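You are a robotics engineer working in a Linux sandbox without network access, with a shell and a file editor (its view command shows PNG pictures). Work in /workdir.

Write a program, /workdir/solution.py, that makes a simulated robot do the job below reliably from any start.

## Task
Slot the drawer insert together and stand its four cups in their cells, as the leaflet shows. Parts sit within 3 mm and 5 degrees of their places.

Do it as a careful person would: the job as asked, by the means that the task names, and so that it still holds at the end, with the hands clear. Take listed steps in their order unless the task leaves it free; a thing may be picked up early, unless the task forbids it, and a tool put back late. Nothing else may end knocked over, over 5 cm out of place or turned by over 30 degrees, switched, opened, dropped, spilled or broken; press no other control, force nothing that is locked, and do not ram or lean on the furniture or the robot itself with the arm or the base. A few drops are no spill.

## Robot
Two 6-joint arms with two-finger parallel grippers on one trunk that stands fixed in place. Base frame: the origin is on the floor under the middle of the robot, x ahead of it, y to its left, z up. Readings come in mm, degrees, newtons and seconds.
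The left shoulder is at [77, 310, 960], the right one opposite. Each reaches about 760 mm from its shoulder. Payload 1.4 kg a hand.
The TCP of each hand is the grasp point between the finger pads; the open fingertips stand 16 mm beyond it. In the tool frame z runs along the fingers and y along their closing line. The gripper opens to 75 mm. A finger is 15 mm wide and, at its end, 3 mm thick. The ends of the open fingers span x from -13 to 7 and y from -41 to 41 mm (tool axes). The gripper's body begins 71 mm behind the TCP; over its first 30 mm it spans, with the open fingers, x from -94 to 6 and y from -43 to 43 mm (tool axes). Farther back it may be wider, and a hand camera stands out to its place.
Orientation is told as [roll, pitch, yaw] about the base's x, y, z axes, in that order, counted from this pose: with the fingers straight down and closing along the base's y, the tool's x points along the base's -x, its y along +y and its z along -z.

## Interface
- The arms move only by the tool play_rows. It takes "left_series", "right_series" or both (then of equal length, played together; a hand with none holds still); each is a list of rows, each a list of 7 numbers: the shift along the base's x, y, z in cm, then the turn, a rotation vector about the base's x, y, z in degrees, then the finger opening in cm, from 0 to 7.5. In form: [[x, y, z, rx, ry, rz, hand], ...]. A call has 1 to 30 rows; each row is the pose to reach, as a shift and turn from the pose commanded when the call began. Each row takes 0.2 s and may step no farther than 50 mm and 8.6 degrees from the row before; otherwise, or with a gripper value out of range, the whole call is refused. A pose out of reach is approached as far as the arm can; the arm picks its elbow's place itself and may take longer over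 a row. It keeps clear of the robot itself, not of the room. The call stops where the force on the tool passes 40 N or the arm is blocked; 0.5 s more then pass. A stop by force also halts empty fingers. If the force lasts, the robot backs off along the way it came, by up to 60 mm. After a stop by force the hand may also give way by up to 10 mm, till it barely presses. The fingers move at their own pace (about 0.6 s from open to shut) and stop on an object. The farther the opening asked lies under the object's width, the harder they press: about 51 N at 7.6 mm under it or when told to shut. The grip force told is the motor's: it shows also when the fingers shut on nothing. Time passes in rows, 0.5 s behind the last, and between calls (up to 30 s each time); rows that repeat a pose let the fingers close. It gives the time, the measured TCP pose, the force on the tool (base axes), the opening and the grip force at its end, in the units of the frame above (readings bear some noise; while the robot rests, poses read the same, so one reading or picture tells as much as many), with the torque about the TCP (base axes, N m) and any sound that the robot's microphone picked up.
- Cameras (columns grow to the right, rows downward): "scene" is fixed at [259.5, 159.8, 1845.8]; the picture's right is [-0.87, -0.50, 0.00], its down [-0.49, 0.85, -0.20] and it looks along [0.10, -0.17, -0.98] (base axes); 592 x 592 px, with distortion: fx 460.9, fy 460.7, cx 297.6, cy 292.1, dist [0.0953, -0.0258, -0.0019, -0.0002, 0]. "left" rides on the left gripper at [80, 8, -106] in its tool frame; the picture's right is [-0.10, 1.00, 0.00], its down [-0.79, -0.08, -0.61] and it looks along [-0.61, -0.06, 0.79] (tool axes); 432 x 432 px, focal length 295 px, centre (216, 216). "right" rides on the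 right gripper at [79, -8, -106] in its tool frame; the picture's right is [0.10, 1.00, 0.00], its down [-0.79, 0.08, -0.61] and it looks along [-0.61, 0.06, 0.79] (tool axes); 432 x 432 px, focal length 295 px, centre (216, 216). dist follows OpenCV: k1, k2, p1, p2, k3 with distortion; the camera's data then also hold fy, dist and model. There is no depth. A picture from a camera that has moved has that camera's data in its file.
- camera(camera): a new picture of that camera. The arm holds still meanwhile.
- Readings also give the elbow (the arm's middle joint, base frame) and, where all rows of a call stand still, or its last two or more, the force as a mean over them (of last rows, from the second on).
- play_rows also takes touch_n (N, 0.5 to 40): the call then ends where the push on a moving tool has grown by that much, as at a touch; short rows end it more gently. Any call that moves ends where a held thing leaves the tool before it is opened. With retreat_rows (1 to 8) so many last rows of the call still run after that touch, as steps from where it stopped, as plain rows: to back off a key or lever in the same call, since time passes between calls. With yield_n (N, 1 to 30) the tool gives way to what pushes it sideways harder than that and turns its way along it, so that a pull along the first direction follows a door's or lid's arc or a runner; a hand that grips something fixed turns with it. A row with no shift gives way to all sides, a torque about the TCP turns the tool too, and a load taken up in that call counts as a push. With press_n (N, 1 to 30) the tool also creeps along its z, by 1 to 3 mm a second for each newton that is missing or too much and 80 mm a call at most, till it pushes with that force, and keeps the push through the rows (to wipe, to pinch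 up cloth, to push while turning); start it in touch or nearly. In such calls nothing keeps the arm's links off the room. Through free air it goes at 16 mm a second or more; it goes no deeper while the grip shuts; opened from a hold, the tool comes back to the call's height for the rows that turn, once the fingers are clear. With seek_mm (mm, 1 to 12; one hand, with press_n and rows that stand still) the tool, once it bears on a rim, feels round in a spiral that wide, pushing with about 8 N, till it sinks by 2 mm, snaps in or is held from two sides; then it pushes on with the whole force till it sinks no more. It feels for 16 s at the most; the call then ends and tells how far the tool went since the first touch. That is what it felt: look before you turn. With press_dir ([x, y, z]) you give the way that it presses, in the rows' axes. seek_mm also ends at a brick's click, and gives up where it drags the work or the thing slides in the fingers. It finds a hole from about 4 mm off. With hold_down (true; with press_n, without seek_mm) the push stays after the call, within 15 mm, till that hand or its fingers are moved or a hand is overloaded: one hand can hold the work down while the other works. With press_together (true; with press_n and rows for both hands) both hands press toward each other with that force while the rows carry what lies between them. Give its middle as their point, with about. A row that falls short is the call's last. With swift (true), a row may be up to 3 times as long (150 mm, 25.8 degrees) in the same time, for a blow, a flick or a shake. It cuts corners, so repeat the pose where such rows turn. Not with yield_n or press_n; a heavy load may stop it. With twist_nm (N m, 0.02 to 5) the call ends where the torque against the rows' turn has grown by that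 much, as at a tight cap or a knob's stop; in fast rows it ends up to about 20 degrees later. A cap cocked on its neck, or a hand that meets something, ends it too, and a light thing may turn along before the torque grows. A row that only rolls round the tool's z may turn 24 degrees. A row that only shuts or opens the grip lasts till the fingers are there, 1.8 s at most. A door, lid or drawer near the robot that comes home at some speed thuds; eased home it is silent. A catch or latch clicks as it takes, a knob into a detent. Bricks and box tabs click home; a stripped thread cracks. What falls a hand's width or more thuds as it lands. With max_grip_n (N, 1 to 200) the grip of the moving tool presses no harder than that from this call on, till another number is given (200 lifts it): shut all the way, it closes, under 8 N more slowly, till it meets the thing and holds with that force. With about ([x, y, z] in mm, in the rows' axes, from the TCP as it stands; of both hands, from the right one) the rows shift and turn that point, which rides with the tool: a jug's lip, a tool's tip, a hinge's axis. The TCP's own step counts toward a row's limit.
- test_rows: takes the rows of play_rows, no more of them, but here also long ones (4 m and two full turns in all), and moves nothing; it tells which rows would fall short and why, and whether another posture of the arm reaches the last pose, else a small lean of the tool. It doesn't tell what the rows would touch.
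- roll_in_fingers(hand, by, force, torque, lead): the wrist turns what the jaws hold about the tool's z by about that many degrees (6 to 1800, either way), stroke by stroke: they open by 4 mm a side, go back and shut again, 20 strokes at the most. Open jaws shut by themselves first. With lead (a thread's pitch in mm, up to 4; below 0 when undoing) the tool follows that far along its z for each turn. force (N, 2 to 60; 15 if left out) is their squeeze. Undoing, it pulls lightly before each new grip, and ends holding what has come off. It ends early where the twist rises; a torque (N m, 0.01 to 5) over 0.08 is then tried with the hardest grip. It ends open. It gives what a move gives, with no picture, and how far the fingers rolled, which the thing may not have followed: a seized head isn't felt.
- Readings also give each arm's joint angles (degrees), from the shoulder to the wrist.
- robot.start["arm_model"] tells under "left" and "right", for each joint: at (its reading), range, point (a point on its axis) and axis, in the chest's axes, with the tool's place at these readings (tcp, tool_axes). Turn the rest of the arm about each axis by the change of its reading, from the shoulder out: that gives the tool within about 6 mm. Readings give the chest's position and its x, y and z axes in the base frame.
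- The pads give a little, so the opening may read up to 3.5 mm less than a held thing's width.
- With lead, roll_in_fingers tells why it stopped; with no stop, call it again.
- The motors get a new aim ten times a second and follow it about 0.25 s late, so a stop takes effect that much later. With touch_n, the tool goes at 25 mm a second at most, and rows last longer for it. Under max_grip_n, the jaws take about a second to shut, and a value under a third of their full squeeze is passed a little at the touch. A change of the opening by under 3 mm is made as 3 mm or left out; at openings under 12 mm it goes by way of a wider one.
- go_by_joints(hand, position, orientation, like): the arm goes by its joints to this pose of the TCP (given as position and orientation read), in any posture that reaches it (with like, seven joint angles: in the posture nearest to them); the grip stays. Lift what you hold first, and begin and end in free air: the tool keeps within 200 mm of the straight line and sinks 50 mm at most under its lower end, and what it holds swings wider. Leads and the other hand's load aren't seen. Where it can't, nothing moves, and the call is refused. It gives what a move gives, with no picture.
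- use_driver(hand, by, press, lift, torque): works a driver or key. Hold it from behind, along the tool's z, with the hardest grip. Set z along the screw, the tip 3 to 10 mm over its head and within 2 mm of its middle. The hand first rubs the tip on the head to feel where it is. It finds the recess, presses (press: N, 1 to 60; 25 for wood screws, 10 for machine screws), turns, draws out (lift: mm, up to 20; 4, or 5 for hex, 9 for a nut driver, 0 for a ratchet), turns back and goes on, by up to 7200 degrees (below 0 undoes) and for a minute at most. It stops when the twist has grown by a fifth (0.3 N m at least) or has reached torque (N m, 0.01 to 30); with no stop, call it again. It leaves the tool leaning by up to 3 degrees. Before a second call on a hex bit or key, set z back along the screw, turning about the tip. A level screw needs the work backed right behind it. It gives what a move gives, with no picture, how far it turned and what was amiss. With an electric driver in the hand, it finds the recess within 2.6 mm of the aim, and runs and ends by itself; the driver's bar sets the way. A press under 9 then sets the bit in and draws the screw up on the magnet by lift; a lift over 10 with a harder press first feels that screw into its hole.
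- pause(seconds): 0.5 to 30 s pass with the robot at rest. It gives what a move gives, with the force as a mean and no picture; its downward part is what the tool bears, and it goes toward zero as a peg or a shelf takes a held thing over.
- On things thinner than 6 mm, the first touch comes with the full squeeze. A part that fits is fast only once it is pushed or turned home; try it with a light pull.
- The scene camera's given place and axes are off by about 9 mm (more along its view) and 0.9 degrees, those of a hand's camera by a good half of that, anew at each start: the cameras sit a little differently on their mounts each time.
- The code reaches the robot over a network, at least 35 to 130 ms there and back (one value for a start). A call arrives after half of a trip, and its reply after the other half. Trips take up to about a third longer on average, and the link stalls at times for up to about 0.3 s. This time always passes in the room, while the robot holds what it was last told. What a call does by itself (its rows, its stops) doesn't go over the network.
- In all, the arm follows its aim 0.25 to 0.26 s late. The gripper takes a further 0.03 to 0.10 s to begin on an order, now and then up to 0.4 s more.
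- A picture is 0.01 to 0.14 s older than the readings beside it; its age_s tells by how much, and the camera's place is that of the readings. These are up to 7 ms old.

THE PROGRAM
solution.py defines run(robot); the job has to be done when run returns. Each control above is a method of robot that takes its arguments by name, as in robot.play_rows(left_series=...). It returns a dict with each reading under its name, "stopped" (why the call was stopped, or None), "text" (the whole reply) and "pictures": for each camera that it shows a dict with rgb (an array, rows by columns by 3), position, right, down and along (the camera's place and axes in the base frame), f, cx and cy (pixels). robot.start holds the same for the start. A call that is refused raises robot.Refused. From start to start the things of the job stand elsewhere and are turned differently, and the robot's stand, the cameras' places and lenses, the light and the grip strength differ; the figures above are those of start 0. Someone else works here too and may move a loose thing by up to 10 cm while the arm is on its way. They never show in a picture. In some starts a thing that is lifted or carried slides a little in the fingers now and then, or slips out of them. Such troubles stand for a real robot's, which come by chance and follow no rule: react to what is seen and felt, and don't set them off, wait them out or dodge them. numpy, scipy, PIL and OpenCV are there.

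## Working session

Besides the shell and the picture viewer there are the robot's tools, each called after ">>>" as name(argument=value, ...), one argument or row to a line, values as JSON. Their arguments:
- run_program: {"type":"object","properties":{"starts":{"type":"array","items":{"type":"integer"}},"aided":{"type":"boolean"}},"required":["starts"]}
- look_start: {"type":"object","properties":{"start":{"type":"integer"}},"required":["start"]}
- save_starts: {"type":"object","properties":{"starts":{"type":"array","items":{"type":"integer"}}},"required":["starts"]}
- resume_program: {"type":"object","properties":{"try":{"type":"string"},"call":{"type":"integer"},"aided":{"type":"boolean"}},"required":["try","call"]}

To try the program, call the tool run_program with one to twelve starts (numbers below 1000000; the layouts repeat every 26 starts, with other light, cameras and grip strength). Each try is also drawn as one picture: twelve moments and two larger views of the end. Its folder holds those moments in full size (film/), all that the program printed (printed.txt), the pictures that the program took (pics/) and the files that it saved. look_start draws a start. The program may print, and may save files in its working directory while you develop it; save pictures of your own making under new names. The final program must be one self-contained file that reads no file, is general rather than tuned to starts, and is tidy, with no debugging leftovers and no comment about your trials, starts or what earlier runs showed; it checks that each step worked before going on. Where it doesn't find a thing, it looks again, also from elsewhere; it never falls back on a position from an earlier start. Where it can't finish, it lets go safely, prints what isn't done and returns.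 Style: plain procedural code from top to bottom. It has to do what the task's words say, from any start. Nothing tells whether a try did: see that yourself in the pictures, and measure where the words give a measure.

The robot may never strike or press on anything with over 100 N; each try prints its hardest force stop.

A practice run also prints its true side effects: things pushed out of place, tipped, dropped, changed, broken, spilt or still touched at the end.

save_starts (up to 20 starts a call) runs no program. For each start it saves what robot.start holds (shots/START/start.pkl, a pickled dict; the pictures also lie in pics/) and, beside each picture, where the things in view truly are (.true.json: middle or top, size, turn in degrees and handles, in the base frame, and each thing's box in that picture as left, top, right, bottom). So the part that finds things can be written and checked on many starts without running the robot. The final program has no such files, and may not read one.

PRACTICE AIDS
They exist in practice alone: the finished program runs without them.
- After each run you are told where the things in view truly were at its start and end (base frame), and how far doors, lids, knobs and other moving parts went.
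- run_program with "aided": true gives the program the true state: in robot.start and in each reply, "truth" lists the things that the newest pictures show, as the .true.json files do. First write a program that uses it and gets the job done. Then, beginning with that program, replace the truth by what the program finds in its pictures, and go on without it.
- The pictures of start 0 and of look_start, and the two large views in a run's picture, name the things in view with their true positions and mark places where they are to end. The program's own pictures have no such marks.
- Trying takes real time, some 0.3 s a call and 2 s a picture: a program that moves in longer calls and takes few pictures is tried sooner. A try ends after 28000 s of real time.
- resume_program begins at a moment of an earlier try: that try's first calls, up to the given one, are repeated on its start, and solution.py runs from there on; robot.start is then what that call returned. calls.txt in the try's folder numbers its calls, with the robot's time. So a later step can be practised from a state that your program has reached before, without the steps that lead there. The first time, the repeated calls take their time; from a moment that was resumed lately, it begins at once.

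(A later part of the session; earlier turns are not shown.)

>>> run_program(
  starts=[272,273,274,275,276,277,278,279,280,281,282,283],
)

```text
start 272: the program ran to its end; ended at 1013 s after 622 calls; force stops 0; side effects: none; picture: runs/037_start272/film.png
truly, at the start (base frame, mm): insert frame middle [508.0, -91.0, 768.0], turned -93.0 degrees; short divider middle [525.0, 179.0, 765.0], turned 0.0 degrees; short divider middle [525.0, 111.0, 765.0], turned 0.0 degrees; long divider middle [525.0, 213.0, 765.0], turned 0.0 degrees; long divider middle [525.0, 145.0, 765.0], turned 0.0 degrees; long divider middle [525.0, 77.0, 765.0], turned 0.0 degrees; walnut rest bar middle [525.0, -260.0, 757.0], turned 0.0 degrees; teal insert cup middle [425.0, -346.0, 773.0], turned 177.0 degrees; white insert cup middle [527.0, -321.0, 773.0], turned 119.0 degrees; white insert cup middle [709.0, -418.0, 773.0], turned 53.0 degrees; teal insert cup middle [695.0, -304.0, 773.0], turned 42.0 degrees; brown mailer left front ear middle [397.0, -578.0, 741.0], turned to -0.0 degrees (shut 90.0, open 0.0); brown mailer front wall middle [396.0, -700.0, 741.0], turned to 0.0 degrees (shut 90.0, open 0.0); brown mailer left inner wall middle [490.0, -498.0, 741.0], turned to 0.0 degrees (shut 90.0, open 0.0); brown mailer left wall top middle [490.0, -533.0, 741.0], turned to 0.0 degrees (shut 90.0, open 0.0); brown mailer left outer wall middle [490.0, -569.0, 741.0], turned to 0.0 degrees (shut 90.0, open 0.0)
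truly, at the end (base frame, mm): insert frame middle [485.0, -93.0, 768.0], turned -90.0 degrees; short divider middle [500.0, -93.0, 771.0], turned -90.0 degrees; short divider middle [563.0, -94.0, 771.0], turned -90.0 degrees; long divider middle [486.0, -33.0, 771.0], turned 0.0 degrees; long divider middle [485.0, -94.0, 771.0], turned 0.0 degrees; long divider middle [485.0, -154.0, 771.0], turned 0.0 degrees; walnut rest bar middle [415.0, -93.0, 789.0], turned 90.0 degrees; teal insert cup middle [595.0, -3.0, 779.0], turned 180.0 degrees; white insert cup middle [595.0, -124.0, 779.0], turned 90.0 degrees; white insert cup middle [531.0, -63.0, 779.0], turned 90.0 degrees; teal insert cup middle [532.0, -184.0, 779.0], turned -1.0 degrees; brown mailer left front ear middle [397.0, -578.0, 741.0], turned to -0.0 degrees (shut 90.0, open 0.0); brown mailer left inner wall middle [490.0, -498.0, 741.0], turned to 0.0 degrees (shut 90.0, open 0.0); brown mailer left wall top middle [490.0, -533.0, 741.0], turned to 0.0 degrees (shut 90.0, open 0.0); brown mailer left outer wall middle [490.0, -569.0, 741.0], turned to 0.0 degrees (shut 90.0, open 0.0); brown mailer front wall middle [396.0, -700.0, 741.0], turned to 0.0 degrees (shut 90.0, open 0.0)
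truly, parts that move: brown mailer left front ear turns from 90 (shut) to 0 (open) degrees: -0 at the start, -0 to -0 on the way, -0 at the end; brown mailer front wall turns from 90 (shut) to 0 (open) degrees: 0 at the start, 0 to 0 on the way, 0 at the end; brown mailer left inner wall turns from 90 (shut) to 0 (open) degrees: 0 at the start, 0 to 0 on the way, 0 at the end; brown mailer left wall top turns from 90 (shut) to 0 (open) degrees: 0 at the start, 0 to 0 on the way, 0 at the end; brown mailer left outer wall turns from 90 (shut) to 0 (open) degrees: 0 at the start, 0 to 0 on the way, 0 at the end; brown mailer left back ear turns from 90 (shut) to 0 (open) degrees: 0 at the start, 0 to 0 on the way, 0 at the end; brown mailer left lid wing turns from 90 (shut) to 0 (open) degrees: 0 at the start, 0 to 0 on the way, 0 at the end
All dividers, the bar and the cups are in their places.

start 273: the program ran to its end; ended at 875 s after 545 calls; force stops 0; side effects: none; picture: runs/037_start273/film.png
truly, at the start (base frame, mm): insert frame middle [564.0, 3.0, 768.0], turned -89.0 degrees; short divider middle [525.0, 279.0, 765.0], turned 0.0 degrees; short divider middle [525.0, 211.0, 765.0], turned 0.0 degrees; long divider middle [525.0, 313.0, 765.0], turned 0.0 degrees; long divider middle [525.0, 245.0, 765.0], turned 0.0 degrees; long divider middle [525.0, 177.0, 765.0], turned 0.0 degrees; walnut rest bar middle [525.0, -160.0, 757.0], turned 0.0 degrees; teal insert cup middle [625.0, -246.0, 773.0], turned 96.0 degrees; white insert cup middle [505.0, -262.0, 773.0], turned 91.0 degrees; white insert cup middle [722.0, -318.0, 773.0], turned 51.0 degrees; teal insert cup middle [358.0, -278.0, 773.0], turned -93.0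 degrees; brown mailer left front ear middle [397.0, -478.0, 741.0], turned to -0.0 degrees (shut 90.0, open 0.0); brown mailer front wall middle [396.0, -600.0, 741.0], turned to 0.0 degrees (shut 90.0, open 0.0); brown mailer left outer wall middle [490.0, -469.0, 741.0], turned to 0.0 degrees (shut 90.0, open 0.0); brown mailer left wall top middle [490.0, -433.0, 741.0], turned to 0.0 degrees (shut 90.0, open 0.0); brown mailer left inner wall middle [490.0, -398.0, 741.0], turned to 0.0 degrees (shut 90.0, open 0.0)
truly, at the end (base frame, mm): insert frame middle [541.0, 4.0, 768.0], turned -92.0 degrees; short divider middle [556.0, 3.0, 771.0], turned -92.0 degrees; short divider middle [619.0, 1.0, 771.0], turned -92.0 degrees; long divider middle [543.0, 65.0, 771.0], turned -2.0 degrees; long divider middle [541.0, 4.0, 771.0], turned -2.0 degrees; long divider middle [539.0, -57.0, 771.0], turned -2.0 degrees; walnut rest bar middle [471.0, 6.0, 789.0], turned 88.0 degrees; teal insert cup middle [584.0, -88.0, 779.0], turned 88.0 degrees; white insert cup middle [650.0, -30.0, 779.0], turned 88.0 degrees; white insert cup middle [588.0, 32.0, 779.0], turned 88.0 degrees; teal insert cup middle [653.0, 91.0, 779.0], turned -2.0 degrees; brown mailer left front ear middle [397.0, -478.0, 741.0], turned to -0.0 degrees (shut 90.0, open 0.0); brown mailer front wall middle [396.0, -600.0, 741.0], turned to 0.0 degrees (shut 90.0, open 0.0); brown mailer left wall top middle [490.0, -433.0, 741.0], turned to 0.0 degrees (shut 90.0, open 0.0); brown mailer left outer wall middle [490.0, -469.0, 741.0], turned to 0.0 degrees (shut 90.0, open 0.0); brown mailer left inner wall middle [490.0, -398.0, 741.0], turned to 0.0 degrees (shut 90.0, open 0.0)
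truly, parts that move: brown mailer left front ear turns from 90 (shut) to 0 (open) degrees: -0 at the start, -0 to -0 on the way, -0 at the end; brown mailer front wall turns from 90 (shut) to 0 (open) degrees: 0 at the start, 0 to 0 on the way, 0 at the end; brown mailer left outer wall turns from 90 (shut) to 0 (open) degrees: 0 at the start, 0 to 0 on the way, 0 at the end; brown mailer left wall top turns from 90 (shut) to 0 (open) degrees: 0 at the start, 0 to 0 on the way, 0 at the end; brown mailer left inner wall turns from 90 (shut) to 0 (open) degrees: 0 at the start, 0 to 0 on the way, 0 at the end; brown mailer left back ear turns from 90 (shut) to 0 (open) degrees: 0 at the start, 0 to 0 on the way, 0 at the end; brown mailer left lid wing turns from 90 (shut) to 0 (open) degrees: 0 at the start, 0 to 0 on the way, 0 at the end
All dividers, the bar and the cups are in their places.

start 274: the program ran to its end; ended at 1186 s after 716 calls; force stops 0; side effects: none; picture: runs/037_start274/film.png
truly, at the start (base frame, mm): insert frame middle [542.0, 14.0, 768.0], turned -88.0 degrees; short divider middle [525.0, 279.0, 765.0], turned 0.0 degrees; short divider middle [525.0, 211.0, 765.0], turned 0.0 degrees; long divider middle [525.0, 313.0, 765.0], turned 0.0 degrees; long divider middle [525.0, 245.0, 765.0], turned 0.0 degrees; long divider middle [525.0, 177.0, 765.0], turned 0.0 degrees; walnut rest bar middle [525.0, -160.0, 757.0], turned 0.0 degrees; teal insert cup middle [622.0, -235.0, 773.0], turned 170.0 degrees; white insert cup middle [367.0, -270.0, 773.0], turned 43.0 degrees; white insert cup middle [766.0, -219.0, 773.0], turned 159.0 degrees; teal insert cup middle [532.0, -265.0, 773.0], turned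 -32.0 degrees; brown mailer left front ear middle [397.0, -478.0, 741.0], turned to -0.0 degrees (shut 90.0, open 0.0); brown mailer front wall middle [396.0, -600.0, 741.0], turned to 0.0 degrees (shut 90.0, open 0.0); brown mailer left outer wall middle [490.0, -469.0, 741.0], turned to 0.0 degrees (shut 90.0, open 0.0); brown mailer left wall top middle [490.0, -433.0, 741.0], turned to 0.0 degrees (shut 90.0, open 0.0); brown mailer left inner wall middle [490.0, -398.0, 741.0], turned to 0.0 degrees (shut 90.0, open 0.0)
truly, at the end (base frame, mm): insert frame middle [522.0, 12.0, 768.0], turned -89.0 degrees; short divider middle [537.0, 12.0, 771.0], turned -89.0 degrees; short divider middle [600.0, 13.0, 771.0], turned -89.0 degrees; long divider middle [521.0, 72.0, 771.0], turned 1.0 degrees; long divider middle [522.0, 12.0, 771.0], turned 1.0 degrees; long divider middle [522.0, -49.0, 771.0], turned 1.0 degrees; walnut rest bar middle [452.0, 11.0, 789.0], turned 91.0 degrees; teal insert cup middle [569.0, -78.0, 779.0], turned -180.0 degrees; white insert cup middle [631.0, -17.0, 779.0], turned 0.0 degrees; white insert cup middle [567.0, 44.0, 779.0], turned -179.0 degrees; teal insert cup middle [629.0, 104.0, 779.0], turned 1.0 degrees; brown mailer left front ear middle [397.0, -478.0, 741.0], turned to -0.0 degrees (shut 90.0, open 0.0); brown mailer front wall middle [396.0, -600.0, 741.0], turned to 0.0 degrees (shut 90.0, open 0.0); brown mailer left wall top middle [490.0, -433.0, 741.0], turned to 0.0 degrees (shut 90.0, open 0.0); brown mailer left outer wall middle [490.0, -469.0, 741.0], turned to 0.0 degrees (shut 90.0, open 0.0); brown mailer left inner wall middle [490.0, -398.0, 741.0], turned to 0.0 degrees (shut 90.0, open 0.0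)
truly, parts that move: brown mailer left front ear turns from 90 (shut) to 0 (open) degrees: -0 at the start, -0 to -0 on the way, -0 at the end; brown mailer front wall turns from 90 (shut) to 0 (open) degrees: 0 at the start, 0 to 0 on the way, 0 at the end; brown mailer left outer wall turns from 90 (shut) to 0 (open) degrees: 0 at the start, 0 to 0 on the way, 0 at the end; brown mailer left wall top turns from 90 (shut) to 0 (open) degrees: 0 at the start, 0 to 0 on the way, 0 at the end; brown mailer left inner wall turns from 90 (shut) to 0 (open) degrees: 0 at the start, 0 to 0 on the way, 0 at the end; brown mailer left back ear turns from 90 (shut) to 0 (open) degrees: 0 at the start, 0 to 0 on the way, 0 at the end; brown mailer left lid wing turns from 90 (shut) to 0 (open) degrees: 0 at the start, 0 to 0 on the way, 0 at the end
All dividers, the bar and the cups are in their places.

start 275: the program ran to its end; ended at 926 s after 597 calls; force stops 0; side effects: none; picture: runs/037_start275/film.png
truly, at the start (base frame, mm): insert frame middle [490.0, 2.0, 768.0], turned -89.0 degrees; short divider middle [525.0, 279.0, 765.0], turned 0.0 degrees; short divider middle [525.0, 211.0, 765.0], turned 0.0 degrees; long divider middle [525.0, 313.0, 765.0], turned 0.0 degrees; long divider middle [525.0, 245.0, 765.0], turned 0.0 degrees; long divider middle [525.0, 177.0, 765.0], turned 0.0 degrees; walnut rest bar middle [525.0, -160.0, 757.0], turned 0.0 degrees; teal insert cup middle [699.0, -321.0, 773.0], turned 91.0 degrees; white insert cup middle [709.0, -219.0, 773.0], turned -13.0 degrees; white insert cup middle [524.0, -225.0, 773.0], turned 97.0 degrees; teal insert cup middle [599.0, -319.0, 773.0], turned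 172.0 degrees; brown mailer left front ear middle [397.0, -478.0, 741.0], turned to -0.0 degrees (shut 90.0, open 0.0); brown mailer front wall middle [396.0, -600.0, 741.0], turned to 0.0 degrees (shut 90.0, open 0.0); brown mailer left outer wall middle [490.0, -469.0, 741.0], turned to 0.0 degrees (shut 90.0, open 0.0); brown mailer left wall top middle [490.0, -433.0, 741.0], turned to 0.0 degrees (shut 90.0, open 0.0); brown mailer left inner wall middle [490.0, -398.0, 741.0], turned to 0.0 degrees (shut 90.0, open 0.0)
truly, at the end (base frame, mm): insert frame middle [467.0, 8.0, 768.0], turned -90.0 degrees; short divider middle [481.0, 8.0, 771.0], turned -90.0 degrees; short divider middle [544.0, 8.0, 771.0], turned -90.0 degrees; long divider middle [467.0, 69.0, 771.0], turned 0.0 degrees; long divider middle [466.0, 8.0, 771.0], turned 0.0 degrees; long divider middle [466.0, -52.0, 771.0], turned 0.0 degrees; walnut rest bar middle [396.0, 9.0, 789.0], turned 90.0 degrees; teal insert cup middle [513.0, -83.0, 779.0], turned 90.0 degrees; white insert cup middle [512.0, 39.0, 779.0], turned -1.0 degrees; white insert cup middle [576.0, -23.0, 779.0], turned 90.0 degrees; teal insert cup middle [575.0, 98.0, 779.0], turned 180.0 degrees; brown mailer left front ear middle [397.0, -478.0, 741.0], turned to -0.0 degrees (shut 90.0, open 0.0); brown mailer front wall middle [396.0, -600.0, 741.0], turned to 0.0 degrees (shut 90.0, open 0.0); brown mailer left wall top middle [490.0, -433.0, 741.0], turned to 0.0 degrees (shut 90.0, open 0.0); brown mailer left outer wall middle [490.0, -469.0, 741.0], turned to 0.0 degrees (shut 90.0, open 0.0); brown mailer left inner wall middle [490.0, -398.0, 741.0], turned to 0.0 degrees (shut 90.0, open 0.0)
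truly, parts that move: brown mailer left front ear turns from 90 (shut) to 0 (open) degrees: -0 at the start, -0 to -0 on the way, -0 at the end; brown mailer front wall turns from 90 (shut) to 0 (open) degrees: 0 at the start, 0 to 0 on the way, 0 at the end; brown mailer left outer wall turns from 90 (shut) to 0 (open) degrees: 0 at the start, 0 to 0 on the way, 0 at the end; brown mailer left wall top turns from 90 (shut) to 0 (open) degrees: 0 at the start, 0 to 0 on the way, 0 at the end; brown mailer left inner wall turns from 90 (shut) to 0 (open) degrees: 0 at the start, 0 to 0 on the way, 0 at the end; brown mailer left back ear turns from 90 (shut) to 0 (open) degrees: 0 at the start, 0 to 0 on the way, 0 at the end; brown mailer left lid wing turns from 90 (shut) to 0 (open) degrees: 0 at the start, 0 to 0 on the way, 0 at the end
All dividers, the bar and the cups are in their places.

start 276: the program ran to its end; ended at 921 s after 608 calls; force stops 0; side effects: none; picture: runs/037_start276/film.png
truly, at the start (base frame, mm): insert frame middle [509.0, -4.0, 768.0], turned -90.0 degrees; short divider middle [525.0, 279.0, 765.0], turned 0.0 degrees; short divider middle [525.0, 211.0, 765.0], turned 0.0 degrees; long divider middle [525.0, 313.0, 765.0], turned 0.0 degrees; long divider middle [525.0, 245.0, 765.0], turned 0.0 degrees; long divider middle [525.0, 177.0, 765.0], turned 0.0 degrees; walnut rest bar middle [525.0, -160.0, 757.0], turned 0.0 degrees; teal insert cup middle [556.0, -244.0, 773.0], turned -170.0 degrees; white insert cup middle [401.0, -217.0, 773.0], turned -109.0 degrees; white insert cup middle [473.0, -299.0, 773.0], turned -80.0 degrees; teal insert cup middle [384.0, -320.0, 773.0], turned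 -159.0 degrees; brown mailer left front ear middle [397.0, -478.0, 741.0], turned to -0.0 degrees (shut 90.0, open 0.0); brown mailer front wall middle [396.0, -600.0, 741.0], turned to 0.0 degrees (shut 90.0, open 0.0); brown mailer left outer wall middle [490.0, -469.0, 741.0], turned to 0.0 degrees (shut 90.0, open 0.0); brown mailer left wall top middle [490.0, -433.0, 741.0], turned to 0.0 degrees (shut 90.0, open 0.0); brown mailer left inner wall middle [490.0, -398.0, 741.0], turned to 0.0 degrees (shut 90.0, open 0.0)
truly, at the end (base frame, mm): insert frame middle [484.0, 7.0, 768.0], turned -91.0 degrees; short divider middle [499.0, 7.0, 771.0], turned -91.0 degrees; short divider middle [562.0, 6.0, 771.0], turned -91.0 degrees; long divider middle [485.0, 67.0, 771.0], turned -1.0 degrees; long divider middle [484.0, 7.0, 771.0], turned -1.0 degrees; long divider middle [483.0, -54.0, 771.0], turned -1.0 degrees; walnut rest bar middle [414.0, 8.0, 789.0], turned 89.0 degrees; teal insert cup middle [527.0, -85.0, 779.0], turned 179.0 degrees; white insert cup middle [592.0, -26.0, 779.0], turned -91.0 degrees; white insert cup middle [530.0, 37.0, 779.0], turned -91.0 degrees; teal insert cup middle [596.0, 96.0, 779.0], turned 179.0 degrees; brown mailer left front ear middle [397.0, -478.0, 741.0], turned to -0.0 degrees (shut 90.0, open 0.0); brown mailer front wall middle [396.0, -600.0, 741.0], turned to 0.0 degrees (shut 90.0, open 0.0); brown mailer left wall top middle [490.0, -433.0, 741.0], turned to 0.0 degrees (shut 90.0, open 0.0); brown mailer left outer wall middle [490.0, -469.0, 741.0], turned to 0.0 degrees (shut 90.0, open 0.0); brown mailer left inner wall middle [490.0, -398.0, 741.0], turned to 0.0 degrees (shut 90.0, open 0.0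)
truly, parts that move: brown mailer left front ear turns from 90 (shut) to 0 (open) degrees: -0 at the start, -0 to -0 on the way, -0 at the end; brown mailer front wall turns from 90 (shut) to 0 (open) degrees: 0 at the start, 0 to 0 on the way, 0 at the end; brown mailer left outer wall turns from 90 (shut) to 0 (open) degrees: 0 at the start, 0 to 0 on the way, 0 at the end; brown mailer left wall top turns from 90 (shut) to 0 (open) degrees: 0 at the start, 0 to 0 on the way, 0 at the end; brown mailer left inner wall turns from 90 (shut) to 0 (open) degrees: 0 at the start, 0 to 0 on the way, 0 at the end; brown mailer left back ear turns from 90 (shut) to 0 (open) degrees: 0 at the start, 0 to 0 on the way, 0 at the end; brown mailer left lid wing turns from 90 (shut) to 0 (open) degrees: 0 at the start, 0 to 0 on the way, 0 at the end
All dividers, the bar and the cups are in their places.

start 277: the program ran to its end; ended at 833 s after 547 calls; force stops 0; side effects: none; picture: runs/037_start277/film.png
truly, at the start (base frame, mm): insert frame middle [530.0, -74.0, 768.0], turned -91.0 degrees; short divider middle [525.0, 179.0, 765.0], turned 0.0 degrees; short divider middle [525.0, 111.0, 765.0], turned 0.0 degrees; long divider middle [525.0, 213.0, 765.0], turned 0.0 degrees; long divider middle [525.0, 145.0, 765.0], turned 0.0 degrees; long divider middle [525.0, 77.0, 765.0], turned 0.0 degrees; walnut rest bar middle [525.0, -260.0, 757.0], turned 0.0 degrees; teal insert cup middle [691.0, -402.0, 773.0], turned 120.0 degrees; white insert cup middle [407.0, -323.0, 773.0], turned -90.0 degrees; white insert cup middle [660.0, -315.0, 773.0], turned -114.0 degrees; teal insert cup middle [550.0, -339.0, 773.0], turned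 -91.0 degrees; brown mailer left front ear middle [397.0, -578.0, 741.0], turned to -0.0 degrees (shut 90.0, open 0.0); brown mailer front wall middle [396.0, -700.0, 741.0], turned to 0.0 degrees (shut 90.0, open 0.0); brown mailer left inner wall middle [490.0, -498.0, 741.0], turned to 0.0 degrees (shut 90.0, open 0.0); brown mailer left wall top middle [490.0, -533.0, 741.0], turned to 0.0 degrees (shut 90.0, open 0.0); brown mailer left outer wall middle [490.0, -569.0, 741.0], turned to 0.0 degrees (shut 90.0, open 0.0)
truly, at the end (base frame, mm): insert frame middle [508.0, -92.0, 768.0], turned -90.0 degrees; short divider middle [523.0, -92.0, 771.0], turned -90.0 degrees; short divider middle [586.0, -92.0, 771.0], turned -90.0 degrees; long divider middle [508.0, -31.0, 771.0], turned 0.0 degrees; long divider middle [507.0, -92.0, 771.0], turned 0.0 degrees; long divider middle [507.0, -153.0, 771.0], turned 0.0 degrees; walnut rest bar middle [438.0, -91.0, 789.0], turned 90.0 degrees; teal insert cup middle [553.0, -183.0, 779.0], turned 90.0 degrees; white insert cup middle [616.0, -123.0, 779.0], turned -89.0 degrees; white insert cup middle [553.0, -62.0, 779.0], turned -90.0 degrees; teal insert cup middle [616.0, -1.0, 779.0], turned -90.0 degrees; brown mailer left front ear middle [397.0, -578.0, 741.0], turned to -0.0 degrees (shut 90.0, open 0.0); brown mailer left inner wall middle [490.0, -498.0, 741.0], turned to 0.0 degrees (shut 90.0, open 0.0); brown mailer left wall top middle [490.0, -533.0, 741.0], turned to 0.0 degrees (shut 90.0, open 0.0); brown mailer left outer wall middle [490.0, -569.0, 741.0], turned to 0.0 degrees (shut 90.0, open 0.0); brown mailer front wall middle [396.0, -700.0, 741.0], turned to 0.0 degrees (shut 90.0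, open 0.0)
truly, parts that move: brown mailer left front ear turns from 90 (shut) to 0 (open) degrees: -0 at the start, -0 to -0 on the way, -0 at the end; brown mailer front wall turns from 90 (shut) to 0 (open) degrees: 0 at the start, 0 to 0 on the way, 0 at the end; brown mailer left inner wall turns from 90 (shut) to 0 (open) degrees: 0 at the start, 0 to 0 on the way, 0 at the end; brown mailer left wall top turns from 90 (shut) to 0 (open) degrees: 0 at the start, 0 to 0 on the way, 0 at the end; brown mailer left outer wall turns from 90 (shut) to 0 (open) degrees: 0 at the start, 0 to 0 on the way, 0 at the end; brown mailer left back ear turns from 90 (shut) to 0 (open) degrees: 0 at the start, 0 to 0 on the way, 0 at the end; brown mailer left lid wing turns from 90 (shut) to 0 (open) degrees: 0 at the start, 0 to 0 on the way, 0 at the end
All dividers, the bar and the cups are in their places.

start 278: the program ran to its end; ended at 910 s after 577 calls; force stops 0; side effects: none; picture: runs/037_start278/film.png
truly, at the start (base frame, mm): insert frame middle [532.0, -44.0, 768.0], turned -96.0 degrees; short divider middle [525.0, 229.0, 765.0], turned 0.0 degrees; short divider middle [525.0, 161.0, 765.0], turned 0.0 degrees; long divider middle [525.0, 263.0, 765.0], turned 0.0 degrees; long divider middle [525.0, 195.0, 765.0], turned 0.0 degrees; long divider middle [525.0, 127.0, 765.0], turned 0.0 degrees; walnut rest bar middle [525.0, -210.0, 757.0], turned 0.0 degrees; teal insert cup middle [612.0, -389.0, 773.0], turned -93.0 degrees; white insert cup middle [399.0, -266.0, 773.0], turned 133.0 degrees; white insert cup middle [542.0, -284.0, 773.0], turned -88.0 degrees; teal insert cup middle [711.0, -236.0,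 773.0], turned 171.0 degrees; brown mailer left front ear middle [397.0, -528.0, 741.0], turned to -0.0 degrees (shut 90.0, open 0.0); brown mailer front wall middle [396.0, -650.0, 741.0], turned to 0.0 degrees (shut 90.0, open 0.0); brown mailer left wall top middle [490.0, -483.0, 741.0], turned to 0.0 degrees (shut 90.0, open 0.0); brown mailer left outer wall middle [490.0, -519.0, 741.0], turned to 0.0 degrees (shut 90.0, open 0.0); brown mailer left inner wall middle [490.0, -448.0, 741.0], turned to 0.0 degrees (shut 90.0, open 0.0)
truly, at the end (base frame, mm): insert frame middle [508.0, -41.0, 768.0], turned -91.0 degrees; short divider middle [523.0, -41.0, 771.0], turned -91.0 degrees; short divider middle [586.0, -42.0, 771.0], turned -91.0 degrees; long divider middle [509.0, 19.0, 771.0], turned -1.0 degrees; long divider middle [508.0, -41.0, 771.0], turned -1.0 degrees; long divider middle [507.0, -102.0, 771.0], turned -1.0 degrees; walnut rest bar middle [438.0, -40.0, 789.0], turned 89.0 degrees; teal insert cup middle [619.0, 48.0, 779.0], turned -91.0 degrees; white insert cup middle [617.0, -73.0, 779.0], turned 179.0 degrees; white insert cup middle [554.0, -12.0, 779.0], turned -91.0 degrees; teal insert cup middle [552.0, -132.0, 779.0], turned 179.0 degrees; brown mailer left front ear middle [397.0, -528.0, 741.0], turned to -0.0 degrees (shut 90.0, open 0.0); brown mailer left inner wall middle [490.0, -448.0, 741.0], turned to 0.0 degrees (shut 90.0, open 0.0); brown mailer left wall top middle [490.0, -483.0, 741.0], turned to 0.0 degrees (shut 90.0, open 0.0); brown mailer left outer wall middle [490.0, -519.0, 741.0], turned to 0.0 degrees (shut 90.0, open 0.0); brown mailer front wall middle [396.0, -650.0, 741.0], turned to 0.0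 degrees (shut 90.0, open 0.0)
truly, parts that move: brown mailer left front ear turns from 90 (shut) to 0 (open) degrees: -0 at the start, -0 to -0 on the way, -0 at the end; brown mailer front wall turns from 90 (shut) to 0 (open) degrees: 0 at the start, 0 to 0 on the way, 0 at the end; brown mailer left wall top turns from 90 (shut) to 0 (open) degrees: 0 at the start, 0 to 0 on the way, 0 at the end; brown mailer left outer wall turns from 90 (shut) to 0 (open) degrees: 0 at the start, 0 to 0 on the way, 0 at the end; brown mailer left inner wall turns from 90 (shut) to 0 (open) degrees: 0 at the start, 0 to 0 on the way, 0 at the end; brown mailer left back ear turns from 90 (shut) to 0 (open) degrees: 0 at the start, 0 to 0 on the way, 0 at the end; brown mailer left lid wing turns from 90 (shut) to 0 (open) degrees: 0 at the start, 0 to 0 on the way, 0 at the end
All dividers, the bar and the cups are in their places.

start 279: the program ran to its end; ended at 1117 s after 658 calls; force stops 0; side effects: none; picture: runs/037_start279/film.png
truly, at the start (base frame, mm): insert frame middle [554.0, 60.0, 768.0], turned -90.0 degrees; short divider middle [525.0, 329.0, 765.0], turned 0.0 degrees; short divider middle [525.0, 261.0, 765.0], turned 0.0 degrees; long divider middle [525.0, 363.0, 765.0], turned 0.0 degrees; long divider middle [525.0, 295.0, 765.0], turned 0.0 degrees; long divider middle [525.0, 227.0, 765.0], turned 0.0 degrees; walnut rest bar middle [525.0, -110.0, 757.0], turned 0.0 degrees; teal insert cup middle [608.0, -193.0, 773.0], turned -122.0 degrees; white insert cup middle [428.0, -237.0, 773.0], turned 33.0 degrees; white insert cup middle [595.0, -279.0, 773.0], turned -5.0 degrees; teal insert cup middle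 [727.0, -153.0, 773.0], turned -39.0 degrees; brown mailer left front ear middle [397.0, -428.0, 741.0], turned to -0.0 degrees (shut 90.0, open 0.0); brown mailer front wall middle [396.0, -550.0, 741.0], turned to 0.0 degrees (shut 90.0, open 0.0); brown mailer left outer wall middle [490.0, -419.0, 741.0], turned to 0.0 degrees (shut 90.0, open 0.0); brown mailer left wall top middle [490.0, -383.0, 741.0], turned to 0.0 degrees (shut 90.0, open 0.0); brown mailer left inner wall middle [490.0, -348.0, 741.0], turned to 0.0 degrees (shut 90.0, open 0.0)
truly, at the end (base frame, mm): insert frame middle [532.0, 54.0, 768.0], turned -91.0 degrees; short divider middle [547.0, 54.0, 771.0], turned -91.0 degrees; short divider middle [610.0, 52.0, 771.0], turned -91.0 degrees; long divider middle [533.0, 115.0, 771.0], turned -2.0 degrees; long divider middle [532.0, 54.0, 771.0], turned -1.0 degrees; long divider middle [530.0, -6.0, 771.0], turned -1.0 degrees; walnut rest bar middle [462.0, 56.0, 789.0], turned 89.0 degrees; teal insert cup middle [644.0, 142.0, 779.0], turned -2.0 degrees; white insert cup middle [639.0, 20.0, 779.0], turned -1.0 degrees; white insert cup middle [578.0, 83.0, 779.0], turned -2.0 degrees; teal insert cup middle [576.0, -36.0, 779.0], turned -91.0 degrees; brown mailer left front ear middle [397.0, -428.0, 741.0], turned to -0.0 degrees (shut 90.0, open 0.0); brown mailer front wall middle [396.0, -550.0, 741.0], turned to 0.0 degrees (shut 90.0, open 0.0); brown mailer left outer wall middle [490.0, -419.0, 741.0], turned to 0.0 degrees (shut 90.0, open 0.0); brown mailer left wall top middle [490.0, -383.0, 741.0], turned to 0.0 degrees (shut 90.0, open 0.0); brown mailer middle [490.0, -550.0, 741.0], turned -90.0 degrees
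truly, parts that move: brown mailer left front ear turns from 90 (shut) to 0 (open) degrees: -0 at the start, -0 to -0 on the way, -0 at the end; brown mailer front wall turns from 90 (shut) to 0 (open) degrees: 0 at the start, 0 to 0 on the way, 0 at the end; brown mailer left outer wall turns from 90 (shut) to 0 (open) degrees: 0 at the start, 0 to 0 on the way, 0 at the end; brown mailer left wall top turns from 90 (shut) to 0 (open) degrees: 0 at the start, 0 to 0 on the way, 0 at the end; brown mailer left inner wall turns from 90 (shut) to 0 (open) degrees: 0 at the start, 0 to 0 on the way, 0 at the end; brown mailer left back ear turns from 90 (shut) to 0 (open) degrees: 0 at the start, 0 to 0 on the way, 0 at the end; brown mailer left lid wing turns from 90 (shut) to 0 (open) degrees: 0 at the start, 0 to 0 on the way, 0 at the end
All dividers, the bar and the cups are in their places.

start 280: the program ran to its end; ended at 1006 s after 644 calls; force stops 0; side effects: none; picture: runs/037_start280/film.png
truly, at the start (base frame, mm): insert frame middle [546.0, 110.0, 768.0], turned -86.0 degrees; short divider middle [525.0, 379.0, 765.0], turned 0.0 degrees; short divider middle [525.0, 311.0, 765.0], turned 0.0 degrees; long divider middle [525.0, 413.0, 765.0], turned 0.0 degrees; long divider middle [525.0, 345.0, 765.0], turned 0.0 degrees; long divider middle [525.0, 277.0, 765.0], turned 0.0 degrees; walnut rest bar middle [525.0, -60.0, 757.0], turned 0.0 degrees; teal insert cup middle [508.0, -128.0, 773.0], turned 22.0 degrees; white insert cup middle [672.0, -233.0, 773.0], turned -23.0 degrees; white insert cup middle [764.0, -72.0, 773.0], turned -24.0 degrees; teal insert cup middle [379.0, -264.0, 773.0], turned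 45.0 degrees; brown mailer front wall middle [396.0, -500.0, 741.0], turned to 0.0 degrees (shut 90.0, open 0.0); brown mailer left front ear middle [397.0, -378.0, 741.0], turned to -0.0 degrees (shut 90.0, open 0.0); brown mailer right front ear middle [397.0, -623.0, 741.0], turned to -0.0 degrees (shut 90.0, open 0.0); brown mailer middle [490.0, -500.0, 741.0], turned -90.0 degrees; brown mailer left outer wall middle [490.0, -369.0, 741.0], turned to 0.0 degrees (shut 90.0, open 0.0)
truly, at the end (base frame, mm): insert frame middle [523.0, 107.0, 768.0], turned -90.0 degrees; short divider middle [538.0, 107.0, 771.0], turned -90.0 degrees; short divider middle [601.0, 107.0, 771.0], turned -90.0 degrees; long divider middle [523.0, 168.0, 771.0], turned 0.0 degrees; long divider middle [522.0, 107.0, 771.0], turned 0.0 degrees; long divider middle [522.0, 47.0, 771.0], turned 0.0 degrees; walnut rest bar middle [453.0, 107.0, 789.0], turned 90.0 degrees; teal insert cup middle [568.0, 16.0, 779.0], turned 0.0 degrees; white insert cup middle [631.0, 75.0, 779.0], turned 0.0 degrees; white insert cup middle [568.0, 138.0, 779.0], turned -90.0 degrees; teal insert cup middle [634.0, 197.0, 779.0], turned 90.0 degrees; brown mailer front wall middle [396.0, -500.0, 741.0], turned to 0.0 degrees (shut 90.0, open 0.0); brown mailer left front ear middle [397.0, -378.0, 741.0], turned to -0.0 degrees (shut 90.0, open 0.0); brown mailer right front ear middle [397.0, -623.0, 741.0], turned to -0.0 degrees (shut 90.0, open 0.0); brown mailer middle [490.0, -500.0, 741.0], turned -90.0 degrees; brown mailer left outer wall middle [490.0, -369.0, 741.0], turned to 0.0 degrees (shut 90.0, open 0.0)
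truly, parts that move: brown mailer front wall turns from 90 (shut) to 0 (open) degrees: 0 at the start, 0 to 0 on the way, 0 at the end; brown mailer left front ear turns from 90 (shut) to 0 (open) degrees: -0 at the start, -0 to -0 on the way, -0 at the end; brown mailer right front ear turns from 90 (shut) to 0 (open) degrees: -0 at the start, -0 to -0 on the way, -0 at the end; brown mailer left outer wall turns from 90 (shut) to 0 (open) degrees: 0 at the start, 0 to 0 on the way, 0 at the end; brown mailer left inner wall turns from 90 (shut) to 0 (open) degrees: 0 at the start, 0 to 0 on the way, 0 at the end; brown mailer left wall top turns from 90 (shut) to 0 (open) degrees: 0 at the start, 0 to 0 on the way, 0 at the end; brown mailer left back ear turns from 90 (shut) to 0 (open) degrees: 0 at the start, 0 to 0 on the way, 0 at the end; brown mailer left lid wing turns from 90 (shut) to 0 (open) degrees: 0 at the start, 0 to 0 on the way, 0 at the end
All dividers, the bar and the cups are in their places.

start 281: the program ran to its end; ended at 867 s after 557 calls; force stops 0; side effects: none; picture: runs/037_start281/film.png
truly, at the start (base frame, mm): insert frame middle [552.0, -92.0, 768.0], turned -93.0 degrees; short divider middle [525.0, 179.0, 765.0], turned 0.0 degrees; short divider middle [525.0, 111.0, 765.0], turned 0.0 degrees; long divider middle [525.0, 213.0, 765.0], turned 0.0 degrees; long divider middle [525.0, 145.0, 765.0], turned 0.0 degrees; long divider middle [525.0, 77.0, 765.0], turned 0.0 degrees; walnut rest bar middle [525.0, -260.0, 757.0], turned 0.0 degrees; teal insert cup middle [406.0, -383.0, 773.0], turned 12.0 degrees; white insert cup middle [675.0, -438.0, 773.0], turned 41.0 degrees;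 white insert cup middle [488.0, -336.0, 773.0], turned -89.0 degrees; teal insert cup middle [630.0, -318.0, 773.0], turned 59.0 degrees; brown mailer left inner wall middle [490.0, -498.0, 741.0], turned to 0.0 degrees (shut 90.0, open 0.0); brown mailer left wall top middle [490.0, -533.0, 741.0], turned to 0.0 degrees (shut 90.0, open 0.0); brown mailer left front ear middle [397.0, -578.0, 741.0], turned to -0.0 degrees (shut 90.0, open 0.0)
truly, at the end (base frame, mm): insert frame middle [529.0, -90.0, 768.0], turned -91.0 degrees; short divider middle [543.0, -91.0, 771.0], turned -91.0 degrees; short divider middle [607.0, -91.0, 771.0], turned -91.0 degrees; long divider middle [529.0, -30.0, 771.0], turned -1.0 degrees; long divider middle [528.0, -91.0, 771.0], turned -1.0 degrees; long divider middle [528.0, -151.0, 771.0], turned -1.0 degrees; walnut rest bar middle [459.0, -89.0, 789.0], turned 89.0 degrees; teal insert cup middle [639.0, -2.0, 779.0], turned -1.0 degrees; white insert cup middle [575.0, -61.0, 779.0], turned 89.0 degrees; white insert cup middle [638.0, -123.0, 779.0], turned -90.0 degrees; teal insert cup middle [574.0, -181.0, 779.0], turned 90.0 degrees; brown mailer left front ear middle [397.0, -578.0, 741.0], turned to -0.0 degrees (shut 90.0, open 0.0); brown mailer left inner wall middle [490.0, -498.0, 741.0], turned to 0.0 degrees (shut 90.0, open 0.0); brown mailer left wall top middle [490.0, -533.0, 741.0], turned to 0.0 degrees (shut 90.0, open 0.0); brown mailer left outer wall middle [490.0, -569.0, 741.0], turned to 0.0 degrees (shut 90.0, open 0.0); brown mailer front wall middle [396.0, -700.0, 741.0], turned to 0.0 degrees (shut 90.0, open 0.0)
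truly, parts that move: brown mailer left inner wall turns from 90 (shut) to 0 (open) degrees: 0 at the start, 0 to 0 on the way, 0 at the end; brown mailer left wall top turns from 90 (shut) to 0 (open) degrees: 0 at the start, 0 to 0 on the way, 0 at the end; brown mailer left front ear turns from 90 (shut) to 0 (open) degrees: -0 at the start, -0 to -0 on the way, -0 at the end; brown mailer left outer wall turns from 90 (shut) to 0 (open) degrees: 0 at the start, 0 to 0 on the way, 0 at the end; brown mailer left back ear turns from 90 (shut) to 0 (open) degrees: 0 at the start, 0 to 0 on the way, 0 at the end; brown mailer front wall turns from 90 (shut) to 0 (open) degrees: 0 at the start, 0 to 0 on the way, 0 at the end; brown mailer left lid wing turns from 90 (shut) to 0 (open) degrees: 0 at the start, 0 to 0 on the way, 0 at the end
All dividers, the bar and the cups are in their places.

start 282: the program ran to its end; ended at 911 s after 574 calls; force stops 0; side effects: none; picture: runs/037_start282/film.png
truly, at the start (base frame, mm): insert frame middle [507.0, -39.0, 768.0], turned -85.0 degrees; short divider middle [525.0, 229.0, 765.0], turned 0.0 degrees; short divider middle [525.0, 161.0, 765.0], turned 0.0 degrees; long divider middle [525.0, 263.0, 765.0], turned 0.0 degrees; long divider middle [525.0, 195.0, 765.0], turned 0.0 degrees; long divider middle [525.0, 127.0, 765.0], turned 0.0 degrees; walnut rest bar middle [525.0, -210.0, 757.0], turned 0.0 degrees; teal insert cup middle [371.0, -436.0, 773.0], turned -35.0 degrees; white insert cup middle [420.0, -332.0, 773.0], turned -72.0 degrees; white insert cup middle [533.0, -375.0, 773.0], turned -155.0 degrees; teal insert cup middle [780.0, -234.0, 773.0], turned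 -22.0 degrees; brown mailer left inner wall middle [490.0, -448.0, 741.0], turned to 0.0 degrees (shut 90.0, open 0.0); brown mailer left wall top middle [490.0, -483.0, 741.0], turned to 0.0 degrees (shut 90.0, open 0.0); brown mailer left front ear middle [397.0, -528.0, 741.0], turned to -0.0 degrees (shut 90.0, open 0.0); brown mailer left outer wall middle [490.0, -519.0, 741.0], turned to 0.0 degrees (shut 90.0, open 0.0)
truly, at the end (base frame, mm): insert frame middle [487.0, -43.0, 768.0], turned -90.0 degrees; short divider middle [502.0, -43.0, 771.0], turned -90.0 degrees; short divider middle [565.0, -43.0, 771.0], turned -90.0 degrees; long divider middle [487.0, 18.0, 771.0], turned 0.0 degrees; long divider middle [487.0, -43.0, 771.0], turned 0.0 degrees; long divider middle [487.0, -103.0, 771.0], turned 0.0 degrees; walnut rest bar middle [417.0, -42.0, 789.0], turned 90.0 degrees; teal insert cup middle [596.0, 47.0, 779.0], turned -1.0 degrees; white insert cup middle [596.0, -74.0, 779.0], turned -90.0 degrees; white insert cup middle [534.0, -13.0, 779.0], turned -180.0 degrees; teal insert cup middle [534.0, -134.0, 779.0], turned 0.0 degrees; brown mailer left front ear middle [397.0, -528.0, 741.0], turned to -0.0 degrees (shut 90.0, open 0.0); brown mailer left inner wall middle [490.0, -448.0, 741.0], turned to 0.0 degrees (shut 90.0, open 0.0); brown mailer left wall top middle [490.0, -483.0, 741.0], turned to 0.0 degrees (shut 90.0, open 0.0); brown mailer left outer wall middle [490.0, -519.0, 741.0], turned to 0.0 degrees (shut 90.0, open 0.0); brown mailer front wall middle [396.0, -650.0, 741.0], turned to 0.0 degrees (shut 90.0, open 0.0)
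truly, parts that move: brown mailer left inner wall turns from 90 (shut) to 0 (open) degrees: 0 at the start, 0 to 0 on the way, 0 at the end; brown mailer left wall top turns from 90 (shut) to 0 (open) degrees: 0 at the start, 0 to 0 on the way, 0 at the end; brown mailer left front ear turns from 90 (shut) to 0 (open) degrees: -0 at the start, -0 to -0 on the way, -0 at the end; brown mailer left outer wall turns from 90 (shut) to 0 (open) degrees: 0 at the start, 0 to 0 on the way, 0 at the end; brown mailer left back ear turns from 90 (shut) to 0 (open) degrees: 0 at the start, 0 to 0 on the way, 0 at the end; brown mailer front wall turns from 90 (shut) to 0 (open) degrees: 0 at the start, 0 to 0 on the way, 0 at the end; brown mailer left lid wing turns from 90 (shut) to 0 (open) degrees: 0 at the start, 0 to 0 on the way, 0 at the end
All dividers, the bar and the cups are in their places.

start 283: the program ran to its end; ended at 890 s after 582 calls; force stops 0; side effects: none; picture: runs/037_start283/film.png
truly, at the start (base frame, mm): insert frame middle [540.0, 11.0, 768.0], turned -86.0 degrees; short divider middle [525.0, 279.0, 765.0], turned 0.0 degrees; short divider middle [525.0, 211.0, 765.0], turned 0.0 degrees; long divider middle [525.0, 313.0, 765.0], turned 0.0 degrees; long divider middle [525.0, 245.0, 765.0], turned 0.0 degrees; long divider middle [525.0, 177.0, 765.0], turned 0.0 degrees; walnut rest bar middle [525.0, -160.0, 757.0], turned 0.0 degrees; teal insert cup middle [366.0, -267.0, 773.0], turned 143.0 degrees; white insert cup middle [577.0, -251.0, 773.0], turned -19.0 degrees; white insert cup middle [703.0, -309.0, 773.0], turned -166.0 degrees; teal insert cup middle [474.0, -246.0, 773.0], turned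 110.0 degrees; brown mailer left front ear middle [397.0, -478.0, 741.0], turned to -0.0 degrees (shut 90.0, open 0.0); brown mailer front wall middle [396.0, -600.0, 741.0], turned to 0.0 degrees (shut 90.0, open 0.0); brown mailer left outer wall middle [490.0, -469.0, 741.0], turned to 0.0 degrees (shut 90.0, open 0.0); brown mailer left wall top middle [490.0, -433.0, 741.0], turned to 0.0 degrees (shut 90.0, open 0.0); brown mailer left inner wall middle [490.0, -398.0, 741.0], turned to 0.0 degrees (shut 90.0, open 0.0)
truly, at the end (base frame, mm): insert frame middle [520.0, 4.0, 768.0], turned -90.0 degrees; short divider middle [535.0, 4.0, 771.0], turned -90.0 degrees; short divider middle [598.0, 4.0, 771.0], turned -90.0 degrees; long divider middle [520.0, 64.0, 771.0], turned 0.0 degrees; long divider middle [519.0, 4.0, 771.0], turned 0.0 degrees; long divider middle [519.0, -57.0, 771.0], turned 0.0 degrees; walnut rest bar middle [450.0, 4.0, 789.0], turned 90.0 degrees; teal insert cup middle [628.0, 94.0, 779.0], turned -180.0 degrees; white insert cup middle [628.0, -28.0, 779.0], turned 0.0 degrees; white insert cup middle [565.0, 32.0, 779.0], turned 180.0 degrees; teal insert cup middle [565.0, -87.0, 779.0], turned 90.0 degrees; brown mailer left front ear middle [397.0, -478.0, 741.0], turned to -0.0 degrees (shut 90.0, open 0.0); brown mailer front wall middle [396.0, -600.0, 741.0], turned to 0.0 degrees (shut 90.0, open 0.0); brown mailer left wall top middle [490.0, -433.0, 741.0], turned to 0.0 degrees (shut 90.0, open 0.0); brown mailer left outer wall middle [490.0, -469.0, 741.0], turned to 0.0 degrees (shut 90.0, open 0.0); brown mailer left inner wall middle [490.0, -398.0, 741.0], turned to 0.0 degrees (shut 90.0, open 0.0)
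truly, parts that move: brown mailer left front ear turns from 90 (shut) to 0 (open) degrees: -0 at the start, -0 to -0 on the way, -0 at the end; brown mailer front wall turns from 90 (shut) to 0 (open) degrees: 0 at the start, 0 to 0 on the way, 0 at the end; brown mailer left outer wall turns from 90 (shut) to 0 (open) degrees: 0 at the start, 0 to 0 on the way, 0 at the end; brown mailer left wall top turns from 90 (shut) to 0 (open) degrees: 0 at the start, 0 to 0 on the way, 0 at the end; brown mailer left inner wall turns from 90 (shut) to 0 (open) degrees: 0 at the start, 0 to 0 on the way, 0 at the end; brown mailer left back ear turns from 90 (shut) to 0 (open) degrees: 0 at the start, 0 to 0 on the way, 0 at the end; brown mailer left lid wing turns from 90 (shut) to 0 (open) degrees: 0 at the start, 0 to 0 on the way, 0 at the end
All dividers, the bar and the cups are in their places.
```

```bash
cd /workdir; cat > dev/chk.py <<'E'
"""true end positions as told by run_program: frame x,y,yaw | shorts | longs | bar | teal,white,white,teal"""
import sys,numpy as np
from scipy.optimize import least_squares
def check(line):
    s,*v=map(float,line.split()); yaw=v[2]; P=np.array(v[:2]+v[3:]).reshape(-1,2)
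    best=None
    nominal=np.array([(0,0),(15,0),(78,0),(0,60.5),(0,0),(0,-60.5),(-70,0)])
    cells={'t':np.array([(109.5,90.75),(46.5,-90.75)]),'w':np.array([(109.5,-30.25),(46.5,30.25)])}
    def local(p): a=np.radians(p[2]); return (P-p[:2])@np.array([[np.cos(a),-np.sin(a)],[np.sin(a),np.cos(a)]])
    def res(p):
        L=local(p)[:7]; return np.r_[np.concatenate([l-nominal[np.linalg.norm(nominal-l,axis=1).argmin()] for l in L]),p[2]-(yaw+90)]
    p=least_squares(res,[*P[0],yaw+90]).x; L=local(p)
    b=np.linalg.norm(res(p)[:-1].reshape(-1,2),axis=1).max()
    c=[np.linalg.norm(cells[k]-l,axis=1).min() for k,l in zip('twwt',L[7:])]
    used={(k,np.linalg.norm(cells[k]-l,axis=1).argmin()) for k,l in zip('twwt',L[7:])}
    print(int(s),'boards max %.1f'%b,'cups',np.round(c,1),'cells',len(used))
for l in sys.stdin:
    if l.strip(): check(l)
E
python3 dev/chk.py <<'E'
272 485 -93 -90 500 -93 563 -94 486 -33 485 -94 485 -154 415 -93 595 -3 595 -124 531 -63 532 -184
273 541 4 -92 556 3 619 1 543 65 541 4 539 -57 471 6 584 -88 650 -30 588 32 653 91
274 522 12 -89 537 12 600 13 521 72 522 12 522 -49 452 11 569 -78 631 -17 567 44 629 104
275 467 8 -90 481 8 544 8 467 69 466 8 466 -52 396 9 513 -83 512 39 576 -23 575 98
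276 484 7 -91 499 7 562 6 485 67 484 7 483 -54 414 8 527 -85 592 -26 530 37 596 96
277 508 -92 -90 523 -92 586 -92 508 -31 507 -92 507 -153 438 -91 553 -183 616 -123 553 -62 616 -1
278 508 -41 -91 523 -41 586 -42 509 19 508 -41 507 -102 438 -40 619 48 617 -73 554 -12 552 -132
279 532 54 -91 547 54 610 52 533 115 532 54 530 -6 462 56 644 142 639 20 578 83 576 -36
280 523 107 -90 538 107 601 107 523 168 522 107 522 47 453 107 568 16 631 75 568 138 634 197
281 529 -90 -91 543 -91 607 -91 529 -30 528 -91 528 -151 459 -89 639 -2 575 -61 638 -123 574 -181
282 487 -43 -90 502 -43 565 -43 487 18 487 -43 487 -103 417 -42 596 47 596 -74 534 -13 534 -134
283 520 4 -90 535 4 598 4 520 64 519 4 519 -57 450 4 628 94 628 -28 565 32 565 -87
E
for d in runs/037_*; do echo -n "$(basename $d) "; grep -c "left the tool" $d/calls.txt; done | tr '\n' ' '; head -c 600 runs/037_start274/calls.txt
```

```text
272 boards max 0.6 cups [0.4 0.6 0.9 1. ] cells 4
273 boards max 0.7 cups [0.6 0.6 0.7 0.5] cells 4
274 boards max 0.7 cups [0.6 0.7 1.7 1.2] cells 4
275 boards max 0.8 cups [0.8 1.2 0.5 1.4] cells 4
276 boards max 0.4 cups [2.2 1.5 1.1 1.2] cells 4
277 boards max 0.7 cups [0.7 1.1 1.4 1.9] cells 4
278 boards max 0.4 cups [0.2 0.1 1.1 1.3] cells 4
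279 boards max 0.5 cups [0.5 2.  1.1 1.7] cells 4
280 boards max 0.7 cups [1.  1.9 1.5 1.6] cells 4
281 boards max 0.8 cups [1.  0.5 1.  0.7] cells 4
282 boards max 0.5 cups [1.1 0.8 0.5 0.9] cells 4
283 boards max 0.7 cups [1.5 1.7 2.4 1. ] cells 4
037_start272 0 037_start273 0 037_start274 0 037_start275 0 037_start276 0 037_start277 0 037_start278 0 037_start279 0 037_start280 0 037_start281 0 037_start282 0 037_start283 0 1 0.2 s camera
2 0.4 s camera
3 0.6 s camera
4 5.6 s play_rows
5 5.7 s camera
6 9.0 s play_rows
7 9.1 s camera
8 15.0 s play_rows
9 15.1 s camera
10 18.4 s play_rows
11 18.5 s camera
12 22.3 s play_rows
13 26.6 s play_rows
14 26.7 s camera
15 29.1 s play_rows
16 29.4 s camera
17 31.3 s play_rows
18 32.6 s play_rows
19 33.8 s play_rows
20 35.0 s play_rows
21 36.3 s play_rows
22 38.8 s play_rows
23 41.4 s play_rows
24 46.3 s play_rows
25 47.8 s play_rows
26 49.6 s play_rows
27 52.3 s play_rows
28 54.4 s play_rows
29 57.6 s play_rows
30 57.8 s camera
31 61.2 s play_rows
32 61.4 s camera
33 64.1 s
```

View /workdir/runs/037_start274/film.png

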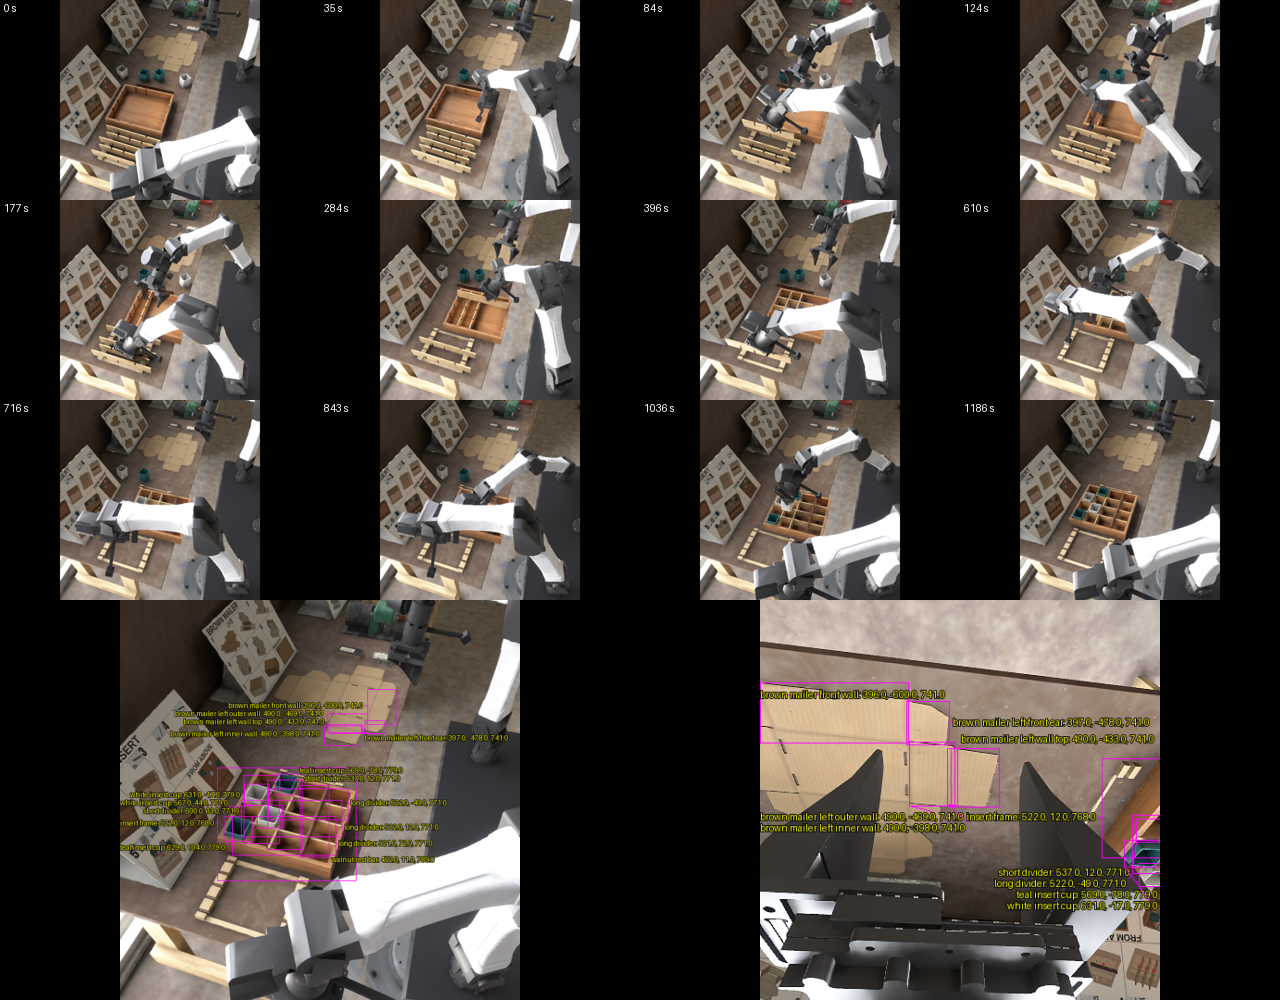

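```bash
cd /workdir; grep -n "pause" solution.py; for d in runs/037_*; do echo -n "$(basename $d):$(grep -c pause $d/calls.txt) "; done; md5sum solution.py
```

```text
790:            take_readings(now["robot"].pause(seconds=1.5))
037_start272:0 037_start273:0 037_start274:0 037_start275:0 037_start276:0 037_start277:0 037_start278:0 037_start279:1 037_start280:0 037_start281:0 037_start282:0 037_start283:0 dd149edb4405561cf0904d7781b2f615  solution.py
```

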